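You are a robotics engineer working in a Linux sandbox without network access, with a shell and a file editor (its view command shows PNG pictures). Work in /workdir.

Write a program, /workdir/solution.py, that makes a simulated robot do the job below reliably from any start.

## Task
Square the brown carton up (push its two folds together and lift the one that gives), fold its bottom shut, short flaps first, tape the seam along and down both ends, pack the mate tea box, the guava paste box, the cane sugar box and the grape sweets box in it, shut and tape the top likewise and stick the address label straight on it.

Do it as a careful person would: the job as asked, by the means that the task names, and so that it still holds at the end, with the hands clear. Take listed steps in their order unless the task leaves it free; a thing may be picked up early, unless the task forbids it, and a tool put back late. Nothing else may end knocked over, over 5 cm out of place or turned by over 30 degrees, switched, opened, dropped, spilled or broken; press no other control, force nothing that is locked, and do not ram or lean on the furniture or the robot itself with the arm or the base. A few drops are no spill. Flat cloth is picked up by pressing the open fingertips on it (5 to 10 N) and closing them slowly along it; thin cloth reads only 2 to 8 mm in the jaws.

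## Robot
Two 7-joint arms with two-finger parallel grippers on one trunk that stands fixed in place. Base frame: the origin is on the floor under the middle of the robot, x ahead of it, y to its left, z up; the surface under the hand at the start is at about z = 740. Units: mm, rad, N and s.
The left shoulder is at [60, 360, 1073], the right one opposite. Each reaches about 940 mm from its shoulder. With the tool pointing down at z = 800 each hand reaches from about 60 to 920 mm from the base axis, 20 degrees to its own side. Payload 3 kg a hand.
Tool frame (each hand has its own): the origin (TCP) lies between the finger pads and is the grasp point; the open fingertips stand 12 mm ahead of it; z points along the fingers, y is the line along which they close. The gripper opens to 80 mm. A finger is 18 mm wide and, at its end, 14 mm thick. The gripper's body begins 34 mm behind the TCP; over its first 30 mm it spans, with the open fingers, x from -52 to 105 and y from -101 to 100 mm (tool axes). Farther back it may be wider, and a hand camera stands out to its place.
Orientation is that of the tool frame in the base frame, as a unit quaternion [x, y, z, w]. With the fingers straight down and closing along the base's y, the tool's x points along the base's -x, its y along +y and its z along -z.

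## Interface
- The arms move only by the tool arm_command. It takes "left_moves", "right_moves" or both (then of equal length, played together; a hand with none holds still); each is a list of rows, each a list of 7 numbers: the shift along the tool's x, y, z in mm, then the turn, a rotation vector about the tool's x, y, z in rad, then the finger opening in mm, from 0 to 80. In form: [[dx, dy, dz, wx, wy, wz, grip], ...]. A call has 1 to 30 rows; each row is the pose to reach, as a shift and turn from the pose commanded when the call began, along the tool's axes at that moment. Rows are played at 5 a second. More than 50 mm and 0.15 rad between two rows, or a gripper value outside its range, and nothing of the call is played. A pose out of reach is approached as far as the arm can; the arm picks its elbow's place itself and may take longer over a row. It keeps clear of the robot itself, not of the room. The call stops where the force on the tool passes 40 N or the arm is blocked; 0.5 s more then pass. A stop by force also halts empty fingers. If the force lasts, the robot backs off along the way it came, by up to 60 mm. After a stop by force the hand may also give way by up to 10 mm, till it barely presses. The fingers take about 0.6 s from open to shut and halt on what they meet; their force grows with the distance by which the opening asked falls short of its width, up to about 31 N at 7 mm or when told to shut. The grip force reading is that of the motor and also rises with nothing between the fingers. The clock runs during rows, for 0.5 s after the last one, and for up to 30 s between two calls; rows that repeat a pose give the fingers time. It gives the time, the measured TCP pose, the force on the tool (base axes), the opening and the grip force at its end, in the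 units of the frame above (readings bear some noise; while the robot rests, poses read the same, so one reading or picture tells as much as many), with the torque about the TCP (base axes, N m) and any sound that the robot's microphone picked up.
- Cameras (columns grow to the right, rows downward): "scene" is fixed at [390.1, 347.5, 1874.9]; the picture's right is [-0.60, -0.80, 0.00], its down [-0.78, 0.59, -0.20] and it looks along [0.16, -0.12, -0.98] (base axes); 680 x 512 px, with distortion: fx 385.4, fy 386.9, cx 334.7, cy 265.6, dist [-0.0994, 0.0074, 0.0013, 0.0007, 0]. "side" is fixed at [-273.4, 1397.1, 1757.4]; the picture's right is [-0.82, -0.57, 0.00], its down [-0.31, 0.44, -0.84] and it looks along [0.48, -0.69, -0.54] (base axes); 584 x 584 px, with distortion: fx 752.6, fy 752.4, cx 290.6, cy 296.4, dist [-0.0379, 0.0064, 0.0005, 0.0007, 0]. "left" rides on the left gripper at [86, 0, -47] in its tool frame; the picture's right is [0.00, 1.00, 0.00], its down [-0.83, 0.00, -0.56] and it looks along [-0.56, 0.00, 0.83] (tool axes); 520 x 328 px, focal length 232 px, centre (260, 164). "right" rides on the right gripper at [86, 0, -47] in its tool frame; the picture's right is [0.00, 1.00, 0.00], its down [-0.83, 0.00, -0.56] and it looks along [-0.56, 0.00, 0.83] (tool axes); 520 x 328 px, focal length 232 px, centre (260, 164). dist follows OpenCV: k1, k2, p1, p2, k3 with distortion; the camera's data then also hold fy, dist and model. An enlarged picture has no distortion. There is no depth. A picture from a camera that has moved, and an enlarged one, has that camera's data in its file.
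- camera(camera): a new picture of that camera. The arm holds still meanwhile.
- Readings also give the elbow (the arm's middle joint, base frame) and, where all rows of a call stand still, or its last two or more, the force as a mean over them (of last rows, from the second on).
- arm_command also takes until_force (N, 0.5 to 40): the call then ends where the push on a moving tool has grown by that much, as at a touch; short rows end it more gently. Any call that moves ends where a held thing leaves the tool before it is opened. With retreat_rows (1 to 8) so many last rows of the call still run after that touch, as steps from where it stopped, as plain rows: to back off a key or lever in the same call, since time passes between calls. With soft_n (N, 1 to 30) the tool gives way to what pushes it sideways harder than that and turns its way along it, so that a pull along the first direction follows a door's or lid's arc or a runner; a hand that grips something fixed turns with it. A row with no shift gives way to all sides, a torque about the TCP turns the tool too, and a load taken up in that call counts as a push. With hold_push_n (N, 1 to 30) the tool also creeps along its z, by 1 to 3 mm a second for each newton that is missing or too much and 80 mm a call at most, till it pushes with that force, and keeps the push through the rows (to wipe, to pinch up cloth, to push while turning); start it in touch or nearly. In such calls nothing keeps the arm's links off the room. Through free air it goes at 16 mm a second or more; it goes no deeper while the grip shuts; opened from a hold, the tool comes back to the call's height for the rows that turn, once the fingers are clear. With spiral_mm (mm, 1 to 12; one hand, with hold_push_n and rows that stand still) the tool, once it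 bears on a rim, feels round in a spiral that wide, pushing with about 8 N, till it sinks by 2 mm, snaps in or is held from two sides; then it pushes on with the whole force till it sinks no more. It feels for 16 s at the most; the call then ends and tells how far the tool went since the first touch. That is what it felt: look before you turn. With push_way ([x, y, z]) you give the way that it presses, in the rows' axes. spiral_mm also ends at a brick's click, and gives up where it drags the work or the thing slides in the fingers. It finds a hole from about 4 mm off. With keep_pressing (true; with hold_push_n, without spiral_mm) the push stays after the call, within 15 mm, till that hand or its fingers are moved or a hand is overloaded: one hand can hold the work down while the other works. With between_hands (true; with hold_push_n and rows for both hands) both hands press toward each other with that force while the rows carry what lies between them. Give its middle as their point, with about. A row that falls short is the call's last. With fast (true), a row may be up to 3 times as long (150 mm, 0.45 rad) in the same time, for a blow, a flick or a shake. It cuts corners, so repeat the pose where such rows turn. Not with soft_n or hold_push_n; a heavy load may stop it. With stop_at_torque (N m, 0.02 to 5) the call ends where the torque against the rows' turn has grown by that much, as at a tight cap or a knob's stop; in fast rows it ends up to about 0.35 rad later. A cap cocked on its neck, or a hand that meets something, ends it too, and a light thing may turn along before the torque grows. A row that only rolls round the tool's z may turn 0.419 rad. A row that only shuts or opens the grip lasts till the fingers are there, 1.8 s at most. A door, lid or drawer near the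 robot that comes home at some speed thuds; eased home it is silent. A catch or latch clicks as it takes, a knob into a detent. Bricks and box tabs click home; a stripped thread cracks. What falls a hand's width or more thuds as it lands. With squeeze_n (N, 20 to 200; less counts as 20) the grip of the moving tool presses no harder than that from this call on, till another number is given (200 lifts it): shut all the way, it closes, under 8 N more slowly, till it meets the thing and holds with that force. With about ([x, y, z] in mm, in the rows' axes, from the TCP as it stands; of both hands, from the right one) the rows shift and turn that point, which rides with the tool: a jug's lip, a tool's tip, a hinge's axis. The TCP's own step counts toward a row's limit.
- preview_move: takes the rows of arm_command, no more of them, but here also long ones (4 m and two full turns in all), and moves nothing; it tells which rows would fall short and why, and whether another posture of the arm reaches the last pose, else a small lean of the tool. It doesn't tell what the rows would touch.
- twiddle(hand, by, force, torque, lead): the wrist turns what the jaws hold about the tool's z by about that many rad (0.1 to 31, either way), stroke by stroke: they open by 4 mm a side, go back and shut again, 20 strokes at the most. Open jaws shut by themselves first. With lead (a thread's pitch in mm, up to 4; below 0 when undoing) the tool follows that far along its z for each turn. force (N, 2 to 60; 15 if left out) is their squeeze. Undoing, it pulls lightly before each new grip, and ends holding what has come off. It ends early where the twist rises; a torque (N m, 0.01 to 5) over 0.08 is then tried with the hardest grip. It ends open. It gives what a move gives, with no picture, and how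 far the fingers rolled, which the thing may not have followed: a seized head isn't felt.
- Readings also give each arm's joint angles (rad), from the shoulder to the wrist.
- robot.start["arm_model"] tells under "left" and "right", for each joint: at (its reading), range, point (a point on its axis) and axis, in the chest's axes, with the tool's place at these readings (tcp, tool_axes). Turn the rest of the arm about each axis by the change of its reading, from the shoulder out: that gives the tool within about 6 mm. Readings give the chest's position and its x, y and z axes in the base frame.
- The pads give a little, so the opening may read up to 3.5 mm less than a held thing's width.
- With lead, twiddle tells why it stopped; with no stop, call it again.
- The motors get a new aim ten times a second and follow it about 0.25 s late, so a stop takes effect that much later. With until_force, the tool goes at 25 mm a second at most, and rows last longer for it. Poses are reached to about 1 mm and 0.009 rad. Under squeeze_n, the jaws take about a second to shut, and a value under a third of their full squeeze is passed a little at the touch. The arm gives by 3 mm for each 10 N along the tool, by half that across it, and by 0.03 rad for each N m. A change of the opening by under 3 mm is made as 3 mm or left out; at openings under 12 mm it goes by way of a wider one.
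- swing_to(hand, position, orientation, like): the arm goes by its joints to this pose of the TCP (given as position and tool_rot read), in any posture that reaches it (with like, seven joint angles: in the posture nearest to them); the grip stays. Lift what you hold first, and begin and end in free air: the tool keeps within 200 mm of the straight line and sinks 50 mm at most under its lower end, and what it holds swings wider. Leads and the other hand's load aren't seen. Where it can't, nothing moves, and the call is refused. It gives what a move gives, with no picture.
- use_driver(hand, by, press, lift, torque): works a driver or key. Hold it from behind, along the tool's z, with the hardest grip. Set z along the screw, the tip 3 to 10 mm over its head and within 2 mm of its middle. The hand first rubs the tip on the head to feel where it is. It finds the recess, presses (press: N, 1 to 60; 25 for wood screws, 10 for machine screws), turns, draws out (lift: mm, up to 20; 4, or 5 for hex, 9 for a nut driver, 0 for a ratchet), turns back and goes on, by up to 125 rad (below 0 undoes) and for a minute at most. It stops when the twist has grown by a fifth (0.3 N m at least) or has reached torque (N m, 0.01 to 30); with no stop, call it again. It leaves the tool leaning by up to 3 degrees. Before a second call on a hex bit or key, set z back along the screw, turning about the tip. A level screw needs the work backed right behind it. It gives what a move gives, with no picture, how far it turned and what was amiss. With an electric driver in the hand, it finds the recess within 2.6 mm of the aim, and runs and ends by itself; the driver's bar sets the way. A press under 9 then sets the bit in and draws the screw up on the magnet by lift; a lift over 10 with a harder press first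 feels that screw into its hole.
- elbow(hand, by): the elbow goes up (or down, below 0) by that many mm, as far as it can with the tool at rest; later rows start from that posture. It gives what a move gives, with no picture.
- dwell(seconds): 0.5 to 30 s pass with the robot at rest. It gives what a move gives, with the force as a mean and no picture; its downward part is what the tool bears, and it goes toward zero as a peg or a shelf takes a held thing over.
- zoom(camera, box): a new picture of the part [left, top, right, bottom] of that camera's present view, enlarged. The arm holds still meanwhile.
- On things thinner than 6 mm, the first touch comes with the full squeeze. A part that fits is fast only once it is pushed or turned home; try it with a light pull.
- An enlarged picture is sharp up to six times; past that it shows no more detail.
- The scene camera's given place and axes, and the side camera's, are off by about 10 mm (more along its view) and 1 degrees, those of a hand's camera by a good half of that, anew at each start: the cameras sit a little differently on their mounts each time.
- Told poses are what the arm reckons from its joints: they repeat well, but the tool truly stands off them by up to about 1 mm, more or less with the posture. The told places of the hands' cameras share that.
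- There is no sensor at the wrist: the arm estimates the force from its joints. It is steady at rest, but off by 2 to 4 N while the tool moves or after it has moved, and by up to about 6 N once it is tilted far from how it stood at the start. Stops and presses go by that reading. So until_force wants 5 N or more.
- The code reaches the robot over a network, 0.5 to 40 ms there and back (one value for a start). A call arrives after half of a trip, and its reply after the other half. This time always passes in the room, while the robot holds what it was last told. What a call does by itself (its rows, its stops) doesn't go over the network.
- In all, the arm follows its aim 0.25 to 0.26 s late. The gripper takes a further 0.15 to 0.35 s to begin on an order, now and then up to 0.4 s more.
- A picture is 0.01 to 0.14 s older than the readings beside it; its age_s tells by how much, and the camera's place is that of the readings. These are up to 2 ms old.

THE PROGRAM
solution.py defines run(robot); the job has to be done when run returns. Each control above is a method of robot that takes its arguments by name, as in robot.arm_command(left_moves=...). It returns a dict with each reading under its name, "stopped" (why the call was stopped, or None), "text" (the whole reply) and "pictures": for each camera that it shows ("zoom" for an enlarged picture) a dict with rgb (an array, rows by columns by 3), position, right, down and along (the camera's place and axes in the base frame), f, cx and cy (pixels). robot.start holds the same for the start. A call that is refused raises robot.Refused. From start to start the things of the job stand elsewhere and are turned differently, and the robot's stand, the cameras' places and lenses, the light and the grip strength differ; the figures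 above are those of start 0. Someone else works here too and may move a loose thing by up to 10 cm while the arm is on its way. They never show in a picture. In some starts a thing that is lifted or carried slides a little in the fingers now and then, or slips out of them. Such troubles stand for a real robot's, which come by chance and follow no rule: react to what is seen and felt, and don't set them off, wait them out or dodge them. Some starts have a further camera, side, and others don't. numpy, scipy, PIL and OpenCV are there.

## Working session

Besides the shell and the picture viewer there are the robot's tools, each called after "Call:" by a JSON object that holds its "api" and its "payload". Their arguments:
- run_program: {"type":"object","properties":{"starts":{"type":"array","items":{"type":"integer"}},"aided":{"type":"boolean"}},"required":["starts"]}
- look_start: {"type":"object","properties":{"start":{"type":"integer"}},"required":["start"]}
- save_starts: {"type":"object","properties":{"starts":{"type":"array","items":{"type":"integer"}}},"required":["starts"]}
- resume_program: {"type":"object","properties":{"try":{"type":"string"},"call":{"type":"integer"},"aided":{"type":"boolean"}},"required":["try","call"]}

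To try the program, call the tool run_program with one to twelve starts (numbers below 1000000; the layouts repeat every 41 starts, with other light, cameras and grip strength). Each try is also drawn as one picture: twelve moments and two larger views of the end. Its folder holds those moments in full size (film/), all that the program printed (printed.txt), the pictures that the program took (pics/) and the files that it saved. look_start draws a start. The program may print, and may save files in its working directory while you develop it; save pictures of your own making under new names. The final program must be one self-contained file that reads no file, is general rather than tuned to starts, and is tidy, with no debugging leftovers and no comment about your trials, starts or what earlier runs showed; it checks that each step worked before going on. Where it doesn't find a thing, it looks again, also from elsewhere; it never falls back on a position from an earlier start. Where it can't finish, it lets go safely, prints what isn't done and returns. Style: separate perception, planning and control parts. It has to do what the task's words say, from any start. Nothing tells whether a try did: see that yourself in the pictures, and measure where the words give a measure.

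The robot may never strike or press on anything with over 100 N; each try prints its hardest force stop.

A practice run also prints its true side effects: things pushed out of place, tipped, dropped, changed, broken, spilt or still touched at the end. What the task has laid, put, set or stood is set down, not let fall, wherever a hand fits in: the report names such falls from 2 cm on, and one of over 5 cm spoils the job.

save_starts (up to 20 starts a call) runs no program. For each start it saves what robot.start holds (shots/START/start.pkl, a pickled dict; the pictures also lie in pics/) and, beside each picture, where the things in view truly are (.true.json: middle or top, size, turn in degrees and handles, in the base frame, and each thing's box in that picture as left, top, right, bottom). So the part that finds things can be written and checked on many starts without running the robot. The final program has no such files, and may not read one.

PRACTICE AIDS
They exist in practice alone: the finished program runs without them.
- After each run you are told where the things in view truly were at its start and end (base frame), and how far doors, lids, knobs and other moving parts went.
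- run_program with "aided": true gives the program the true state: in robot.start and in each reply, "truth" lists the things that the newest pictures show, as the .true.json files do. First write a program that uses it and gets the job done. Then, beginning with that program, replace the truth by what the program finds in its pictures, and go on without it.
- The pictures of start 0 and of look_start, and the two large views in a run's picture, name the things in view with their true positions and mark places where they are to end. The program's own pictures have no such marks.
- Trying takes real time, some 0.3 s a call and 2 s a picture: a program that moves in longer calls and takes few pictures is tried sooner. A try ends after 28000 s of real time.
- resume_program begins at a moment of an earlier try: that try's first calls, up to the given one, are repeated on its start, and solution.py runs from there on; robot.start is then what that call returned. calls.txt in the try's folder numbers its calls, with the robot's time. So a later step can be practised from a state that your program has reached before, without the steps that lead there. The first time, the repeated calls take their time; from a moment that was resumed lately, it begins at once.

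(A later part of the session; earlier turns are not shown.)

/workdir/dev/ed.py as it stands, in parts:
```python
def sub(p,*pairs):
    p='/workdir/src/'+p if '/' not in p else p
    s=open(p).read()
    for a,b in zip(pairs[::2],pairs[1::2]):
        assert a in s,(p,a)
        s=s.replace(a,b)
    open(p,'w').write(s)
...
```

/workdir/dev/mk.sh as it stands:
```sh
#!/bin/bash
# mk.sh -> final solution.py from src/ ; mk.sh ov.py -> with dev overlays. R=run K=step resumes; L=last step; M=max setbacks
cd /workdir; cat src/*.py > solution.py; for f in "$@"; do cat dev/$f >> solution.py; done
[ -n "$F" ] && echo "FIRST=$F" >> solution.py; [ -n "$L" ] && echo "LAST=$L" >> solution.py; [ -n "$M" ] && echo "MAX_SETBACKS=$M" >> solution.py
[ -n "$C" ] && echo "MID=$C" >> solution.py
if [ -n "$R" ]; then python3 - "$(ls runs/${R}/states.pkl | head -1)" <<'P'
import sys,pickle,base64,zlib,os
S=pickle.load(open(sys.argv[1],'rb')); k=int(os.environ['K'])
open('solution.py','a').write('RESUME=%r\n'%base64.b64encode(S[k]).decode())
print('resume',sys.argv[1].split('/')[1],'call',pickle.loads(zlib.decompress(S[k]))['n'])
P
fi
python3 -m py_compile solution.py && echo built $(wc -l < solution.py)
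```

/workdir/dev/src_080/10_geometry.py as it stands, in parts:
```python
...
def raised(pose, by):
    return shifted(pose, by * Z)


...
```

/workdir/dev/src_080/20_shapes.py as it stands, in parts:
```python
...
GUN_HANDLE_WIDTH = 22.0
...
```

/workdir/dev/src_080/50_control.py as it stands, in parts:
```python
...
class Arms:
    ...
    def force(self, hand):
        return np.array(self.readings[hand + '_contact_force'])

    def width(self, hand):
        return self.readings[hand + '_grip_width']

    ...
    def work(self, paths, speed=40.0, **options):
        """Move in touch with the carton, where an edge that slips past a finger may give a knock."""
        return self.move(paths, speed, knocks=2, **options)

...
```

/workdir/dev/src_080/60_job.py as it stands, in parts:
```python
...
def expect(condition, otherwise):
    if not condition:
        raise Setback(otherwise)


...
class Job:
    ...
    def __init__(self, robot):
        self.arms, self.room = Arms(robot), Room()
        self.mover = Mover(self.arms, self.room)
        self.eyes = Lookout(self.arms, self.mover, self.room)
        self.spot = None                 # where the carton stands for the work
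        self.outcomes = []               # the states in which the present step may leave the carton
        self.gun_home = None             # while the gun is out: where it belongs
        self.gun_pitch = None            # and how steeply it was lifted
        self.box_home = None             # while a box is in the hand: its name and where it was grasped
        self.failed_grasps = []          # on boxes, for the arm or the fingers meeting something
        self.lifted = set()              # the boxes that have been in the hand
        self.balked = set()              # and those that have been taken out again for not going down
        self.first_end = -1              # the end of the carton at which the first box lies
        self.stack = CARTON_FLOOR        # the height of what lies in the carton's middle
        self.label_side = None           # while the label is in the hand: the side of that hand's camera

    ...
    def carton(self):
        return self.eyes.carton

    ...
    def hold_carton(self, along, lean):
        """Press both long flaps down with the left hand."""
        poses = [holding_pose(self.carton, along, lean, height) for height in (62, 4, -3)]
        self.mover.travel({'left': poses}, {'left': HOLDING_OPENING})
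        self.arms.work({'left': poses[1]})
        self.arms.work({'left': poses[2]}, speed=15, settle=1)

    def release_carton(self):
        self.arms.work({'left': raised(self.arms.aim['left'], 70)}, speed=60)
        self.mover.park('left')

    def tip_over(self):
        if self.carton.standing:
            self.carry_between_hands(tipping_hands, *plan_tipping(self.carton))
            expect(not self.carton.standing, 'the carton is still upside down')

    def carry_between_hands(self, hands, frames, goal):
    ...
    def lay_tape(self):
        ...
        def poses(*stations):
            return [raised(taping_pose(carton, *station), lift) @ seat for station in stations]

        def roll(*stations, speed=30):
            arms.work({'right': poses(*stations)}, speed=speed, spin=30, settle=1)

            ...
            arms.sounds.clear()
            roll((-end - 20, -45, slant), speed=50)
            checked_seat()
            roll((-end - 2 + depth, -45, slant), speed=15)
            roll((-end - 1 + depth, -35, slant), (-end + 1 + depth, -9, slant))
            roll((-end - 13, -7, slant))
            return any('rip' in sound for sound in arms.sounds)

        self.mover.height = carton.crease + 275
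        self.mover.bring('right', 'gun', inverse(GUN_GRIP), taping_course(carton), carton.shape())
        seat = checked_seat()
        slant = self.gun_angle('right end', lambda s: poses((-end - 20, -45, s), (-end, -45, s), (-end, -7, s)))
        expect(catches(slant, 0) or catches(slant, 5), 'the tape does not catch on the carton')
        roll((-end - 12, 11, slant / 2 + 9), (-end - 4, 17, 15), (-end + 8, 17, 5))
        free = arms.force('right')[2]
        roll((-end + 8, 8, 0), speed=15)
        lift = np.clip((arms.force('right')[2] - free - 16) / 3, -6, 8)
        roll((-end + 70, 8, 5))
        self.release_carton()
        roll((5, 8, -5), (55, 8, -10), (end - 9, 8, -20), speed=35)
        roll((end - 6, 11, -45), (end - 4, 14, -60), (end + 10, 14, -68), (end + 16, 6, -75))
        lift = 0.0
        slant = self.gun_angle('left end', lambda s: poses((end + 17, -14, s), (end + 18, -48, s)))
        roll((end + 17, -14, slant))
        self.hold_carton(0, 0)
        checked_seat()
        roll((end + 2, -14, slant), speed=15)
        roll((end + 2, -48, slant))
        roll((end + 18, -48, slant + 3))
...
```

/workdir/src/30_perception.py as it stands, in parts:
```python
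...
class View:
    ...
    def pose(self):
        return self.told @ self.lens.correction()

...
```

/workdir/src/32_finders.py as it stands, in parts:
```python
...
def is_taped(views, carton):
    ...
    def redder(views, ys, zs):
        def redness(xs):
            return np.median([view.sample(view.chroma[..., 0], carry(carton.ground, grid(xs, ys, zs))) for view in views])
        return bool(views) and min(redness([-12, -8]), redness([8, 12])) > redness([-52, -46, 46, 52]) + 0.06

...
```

```bash
cd /workdir; cat > /tmp/e.py <<'P'
exec(open('/workdir/dev/ed.py').read())
sub('32_finders.py','redness([-52, -46, 46, 52]) + 0.06','redness([-52, -46, 46, 52]) + 0.035')
sub('60_job.py','''        self.arms.work({'left': poses[2]}, speed=15, settle=1)

    def release_carton''','''        self.arms.work({'left': poses[2]}, speed=15, settle=1)
        self.hold = along, lean, self.arms.pose('left')[2, 3]

    def keep_hold(self):
        """A stop of one hand makes the other let up too; then the flaps have to be pressed down anew."""
        along, lean, height = self.hold
        if self.arms.pose('left')[2, 3] > height + 1.5:
            self.arms.work({'left': raised(self.arms.aim['left'], 70)}, speed=60)
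            self.hold_carton(along, lean)

    def release_carton''',
'''        self.gun_home = None             # while the gun is out''','''        self.hold = None                 # where and how high the left hand last pressed on the carton
        self.gun_home = None             # while the gun is out''',
'''        self.mover.height = carton.crease + 275
''','''        self.keep_hold()
        self.mover.height = carton.crease + 275
''',
'''        roll((-end - 12, 11, slant / 2 + 9), (-end - 4, 17, 15), (-end + 8, 17, 5))
''','''        self.keep_hold()
        roll((-end - 12, 11, slant / 2 + 9), (-end - 4, 17, 15), (-end + 8, 17, 5))
''',
'''        roll((-end + 70, 8, 5))
''','''        roll((-end + 70, 8, 5))
        expect(arms.force('right')[2] > free + 2.5 or arms.width('right') < GUN_HANDLE_WIDTH + 4,
               'the roller has caught on the flaps')
''')
P
python3 /tmp/e.py; grep -n "GUN_HANDLE_WIDTH" src/*.py | head -3; R=080_start31 K=14 M=6 dev/mk.sh ov.py; cat src/42_moves.py | sed -n 1,250p
```

```text
src/20_shapes.py:24:GUN_HANDLE_WIDTH = 22.0
src/52_mover.py:16:        if any(arms.holds(hand, GUN_HANDLE_WIDTH) for hand in paths):
src/60_job.py:407:        return self.gun_home is not None and self.arms.holds('right', GUN_HANDLE_WIDTH)
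resume 080_start31 call 414
built 2542
class Squaring:
    """Pushing the flat carton's folds together, so that it opens as a diamond on its lower crease.

    The `leading` hand has the fold of the lower long wall, the `trailing` hand the other one.
    """

    # opening of the carton, lift of the lower long wall, lean of the two hands, push
    STAGES = ((6, 0, 4.5, 4.5, 32), (12, 0, 5, 5, 28), (20, 2, 6, 5, 22), (30, 6, 8, 4, 18), (45, 14, 10, 2, 14),
              (60, 22, 13, 0, 0), (75, 28, 16, 0, 0), (90, 34, 20, 0, 0), (105, 39, 26, -3, 0),
              (115, 42, 32, -5, 0), (125, 44, 38, -5, 0), (133, 46, 43, -5, 0))
    RETURN = ((110, 40, 30, -3), (95, 34, 24, 0), (88, 22, 25, 0), (86, 11, 28, 0))
    OPENING = 30
    PLACES = (0, -20, 20, -35, 35)     # along the folds

    def __init__(self, carton, along):
        self.base = carton.ground @ frame(origin=(along, -LONG / 2 - SHORT / 2 * sin(carton.skew), TABLE + 4))
        self.leading, self.trailing = HANDS if self.base[1, 1] > 0 else HANDS[::-1]
        opened = 90 + carton.skew
        self.beginning = (opened, 0, 4.5, 4.5)
        self.stages = [(angle, lift * np.interp(angle - opened, (0, 2 * opened), (0, 1)), *rest)
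                       for angle, lift, *rest in self.STAGES if angle > opened + 3]

    def poses(self, opened, lift, lead_lean, trail_lean, press=0.0):
        lead = LONG * vec(0, cos(lift), sin(lift))
        trail = SHORT * vec(0, -cos(opened - lift), sin(opened - lift))
        out = unit(lead - trail) * (BOARD * sin(opened / 2) - press)
        poses = {}
        for hand, fold, rotation, below in ((self.leading, lead + out, pointing_down(90, lead_lean), min(1 + 2 * lift, 6)),
                                            (self.trailing, trail - out, pointing_down(-90, -trail_lean), min(7 + lift, 10))):
            poses[hand] = self.base @ fingertips(rotation, fold + FINGER[0] / 2 * rotation[:, 0] + below * rotation[:, 2])
        return poses

    def hover(self, height):
        """The hands beside the folds, not yet touching."""
        poses = self.poses(*self.beginning, press=-6)
        return {hand: raised(pose, height + (hand == self.trailing) * 0.5) for hand, pose in poses.items()}

    def leaving(self, press):
        """The leading finger lets its fold slide down; then both hands draw away."""
        last = self.poses(*self.RETURN[-1], press)
        out = self.base[:3, 1]
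        return [{self.leading: shifted(backed(last[self.leading], back), aside * out),
                 self.trailing: shifted(last[self.trailing], -away * out)} for back, aside, away in ((0, 14, 12), (25, 14, 35))]

    def path(self, hand):
        stages = [stage[:4] for stage in self.stages[::-2][::-1]] + list(self.RETURN)
        return [self.hover(60)[hand], self.hover(0)[hand]] + [self.poses(*stage)[hand] for stage in stages]

    def clearance(self, room):
        return min(room.clearance(hand_points(self.path(hand), self.OPENING)) for hand in HANDS)

    def result(self, skew):
        """The carton as it lies afterward, if it keeps that skew."""
        centre = carry(self.base, (0, LONG / 2 + SHORT / 2 * sin(skew), 0))
        return lying_carton(*centre[:2], yaw_of(self.base), skew)


def plan_squaring(carton, room):
    """The place along the folds at which the hands have the most room."""
    return max((Squaring(carton, along) for along in Squaring.PLACES),
               key=lambda plan: min(plan.clearance(room), 8))


def plan_drag(carton, room):
    """The shortest shift of the flat carton that leaves the hands room at its folds."""
    own = outline(carton.shape(), 12)
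    hands = [np.vstack([hand_points(Squaring(carton, along).path(hand)[1:4], Squaring.OPENING) for hand in HANDS])
             for along in Squaring.PLACES[::3] + Squaring.PLACES[-1:]]
    feet, at_first = carry(carton.ground, grid((-70, 70), (-110, 110), (0,))), min(room.clearance(own), 4)

    def merit(shift):
        if not room.on_table(feet + shift).all():
            return -np.inf
        swept = room.clearance(np.vstack([own + shift / 2, own + shift]))
        return (min(max(room.clearance(points + shift) for points in hands), 8) - np.linalg.norm(shift) / 40
                + 3 * min(swept - at_first, 0))

    coarse = max(grid(range(-120, 41, 20), range(-45, 46, 15), (0,)), key=merit)
    return max(coarse + grid((-10, 0, 10), (-8, -4, 0, 4, 8), (0,)), key=merit)


def carried(carton, goal, room, steps=8):
    """Frames that take a carton to a goal, low over the table and clear of what stands on it."""
    own = carry(inverse(carton.frame), outline(carton.shape(), 4))
    frames = []
    for share in np.linspace(0, 1, steps + 1):
        pose = blend(carton.frame, goal, share)
        pose = raised(pose, TABLE + 30 - carry(pose, own)[:, 2].min())
        while 0 < share < 1 and room.clearance(carry(pose, own)) < 18 and pose[2, 3] < TABLE + 300:
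            pose = raised(pose, 15)
        frames.append(pose)
    for i in range(1, steps):
        frames[i] = at_height(frames[i], max(frames[i][2, 3], frames[i - 1][2, 3] - 25, frames[i + 1][2, 3] - 25))
    return frames


@dataclass
class Carry:
    hand: str
    grasp: np.ndarray
    path: list
    goal: Carton


def plan_stand_up(carton, spot, room, arms):
    """Pinch the upper long flap of the lying carton and stand it at the spot, that flap's end up."""
    goal = standing_carton(*spot, carton.other_flaps == SHUT)
    options = []
    for hand, slant, along, roll in itertools.product(HANDS, (0, -25, 25, -45, 45), (0, -45, 45), (90, -90)):
        rotation = turn(X, slant) @ pointing_down(roll)
        own = frame(rotation, (SHORT / 2 * cos(carton.skew) + BOARD / 2, SHORT / 2 * sin(carton.skew) + along,
                               DEPTH / 2 + FLAP - 22 * cos(slant)))
        options.append((abs(slant) / 300 + abs(along) / 900, hand, own))
    frames = carried(carton, goal.frame, room)
    best, best_merit = None, -np.inf
    for penalty, hand, own in sorted(options, key=lambda option: option[0]):
        if best_merit > 0.5 - penalty:
            break
        grasp = carton.frame @ own
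        path = [pose @ own for pose in frames] + [goal.frame @ own]
        approach = [raised(backed(grasp, 55), 150), backed(grasp, 55), grasp]
        gap = room.clearance(hand_points(approach + path, 50))
        comfort, _ = arms[hand].best_track(approach + path[::2] + path[-1:], room)
        if comfort + min(gap - 10, 0) / 30 - penalty > best_merit:
            best, best_merit = Carry(hand, grasp, path, goal), comfort + min(gap - 10, 0) / 30 - penalty
    if best is None:
        raise Setback('no arm can stand the carton up from where it lies')
    return best


def short_flap_poses(carton, angle, gap=0.0):
    """Both shut hands on the short flaps; they begin at the sharp corners, which squares the carton."""
    radius = np.interp(angle, (0, 60, 90, 120, 150), (55, 50, 40, 32, 30))
    lean, twist = np.interp(angle, (0, 60, 110, 150), (50, 40, 22, 10)), np.interp(angle, (60, 100), (10, 22))
    aside = np.interp(angle, (20, 60), (np.clip(1.3 * carton.skew, -15, 15), 0))
    poses = {}
    for hand, side in SIDE.items():
        crease = vec(side * aside, side * (LONG + BOARD) / 2, carton.crease - STEP)
        up, out = vec(0, -side * sin(angle), cos(angle)), vec(0, side * cos(angle), sin(angle))
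        rotation = pointing_down(180 - side * twist, 0, -side * lean)
        poses[hand] = carton.ground @ touching(rotation, crease + radius * up, out, 0, BOARD / 2 + gap)
    return poses


LONG_FLAP_SIDE = {'left': 1, 'right': -1}     # the left hand takes the far flap, the right one the near flap
STAGGER = 40.0                                # each hand works this far to its own side


def long_flap_poses(carton, angle, gap=0.0):
    """Both hands outside the long flaps: against the edge of one that leans out, else on its face."""
    poses = {}
    for hand, side in LONG_FLAP_SIDE.items():
        rotation = pointing_down(90 - 90 * side, np.interp(angle, (0, 60), (0, 5 if side > 0 else 28)))
        crease = vec(side * (SHORT + BOARD) / 2, side * STAGGER, carton.crease)
        up, out = vec(-side * sin(angle), 0, cos(angle)), vec(side * cos(angle), 0, sin(angle))
        if angle < 0:
            edge = crease + FLAP * up + (FINGER[0] / 2 + BOARD / 2 + gap) * side * X
            pose = fingertips(rotation, edge - 16 * Z)
        else:
            radius = np.interp(angle, (0, 30, 50, 70, 88), (58, 52, 48, 42, 38))
            pose = touching(rotation, crease + radius * up, out, 80, BOARD / 2 + gap)
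        poses[hand] = carton.ground @ pose
    return poses


def spreading_poses(carton, angle, gap=0.0):
    """Both open hands inside the long flaps, side by side, bending them outward."""
    poses = {}
    for hand, side in LONG_FLAP_SIDE.items():
        crease = vec(side * SHORT / 2, side * STAGGER, carton.crease)
        up, inward = vec(side * sin(angle), 0, cos(angle)), vec(-side * cos(angle), 0, sin(angle))
        rotation = pointing_down(90 - 90 * side, 0 if side > 0 else 15)
        poses[hand] = carton.ground @ touching(rotation, crease + 56 * up, inward, 80, BOARD / 2 + gap)
    return poses


HOLDING_OPENING = 72


def holding_pose(carton, along, lean, height):
    """The left hand astride the seam, its fingertips at a height over the shut flaps."""
    return carton.ground @ fingertips(pointing_down(90, lean), vec(0, along, carton.crease + 2 + height))


def gun_grasp(gun, room, more=()):
    """The grasp on the gun's handle, leaning no more than the things beside it ask for."""
    grasps = [gun @ GUN_GRIP @ frame(turn(X, lean)) for lean in (0, 6, -6, 12, -12)]
    return max(grasps, key=lambda grasp: min(room.clearance(hand_points([grasp], 50), ['gun'], more), 6))


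def lifting_path(gun, pitch=30.0, gap=1.0):
    """Raise the gun's tail first: while the gun is level enough to sag, the table is just under its nose."""
    own = outline(gun_shape(), 2)
    poses = [gun @ frame(turn(Y, angle), (-2.2 * angle, 0, 0)) for angle in np.linspace(10, pitch, 4)]
    return [raised(pose @ GUN_GRIP, TABLE + gap - carry(pose, own)[:, 2].min()) for pose in poses]


# Weak fingers let a level gun sag, and a push across the gun prises them open. So the weaker they are,
# the more steeply they lift it and the more squarely they hold it to the carton's ends.
GUN_ANGLES = {'pitch': (50, 30), 'right end': (62, 32), 'left end': (-87, -75)}


def gun_angles(kind, strength):
    """The angle that suits a grip of some strength, then easier ones down to that for a strong grip."""
    weak, strong = GUN_ANGLES[kind]
    wanted = np.interp(strength, (18, 25), (weak, strong))
    return np.linspace(wanted, strong, 1 + int(np.ceil(abs(wanted - strong) / 6)))


def taping_pose(carton, along, height, slant):
    """The gun's roller over the seam, at a height from the shut flaps; it leads the hand by `slant`."""
    forward = vec(0, sin(slant), -cos(slant))
    rotation = np.c_[forward, np.cross(-X, forward), -X]
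    roller = vec(0, along, carton.crease + 2 + height)
    return carton.ground @ frame(rotation, roller - rotation @ GUN_ROLLER) @ GUN_GRIP


def taping_course(carton):
    """The main poses of the taping."""
    end = HALF_LONG
    stations = ((-end - 40, -20, 32), (-end - 20, -45, 32), (-end, 17, 15), (end - 9, 8, -20),
                (end + 16, 6, -75), (end + 2, -48, -75), (end + 30, 60, -50), (0, 70, -20))
    return [taping_pose(carton, *station) for station in stations]


SQUEEZING_OPENING = 36


def squeezing_poses(rotations, point, pose, gap):
    """Both hands against the end walls of a carton with that frame, at a point given for the left one."""
    return {hand: pose @ touching(rotations[hand], point * (1, side, 1), side * Y, SQUEEZING_OPENING, gap)
            for hand, side in SIDE.items()}


def sliding_hands(pose, gap):
    rotations = {hand: pointing_down(90 * side, 32) for hand, side in SIDE.items()}
    return squeezing_poses(rotations, vec(0, HALF_LONG, DEPTH / 2 - 28), pose, gap + 2)


def tipping_hands(pose, gap):
    rotations = {hand: turn(Y, 62) @ np.c_[-Z, side * X, -side * Y] @ turn(Y, -6) for hand, side in SIDE.items()}
    return squeezing_poses(rotations, vec(28 - HALF_SHORT, HALF_LONG, DEPTH / 2 - 36), pose, gap)


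def plan_tipping(carton):
    """The frames through which the carton is laid on its far wall, and how it then lies."""
    place = carry(carton.ground, (max(12, 585 - carton.frame[0, 3]), 0, 0))
    goal = lying_carton(*place[:2], yaw_of(carton.ground), shut_behind=True)
    own = carry(inverse(carton.frame), outline(carton.shape(), 2))
    end = goal.frame @ frame(turn(Y, 180))
```

```bash
cd /workdir; M=6 dev/mk.sh ov.py
```

```text
built 2541
```

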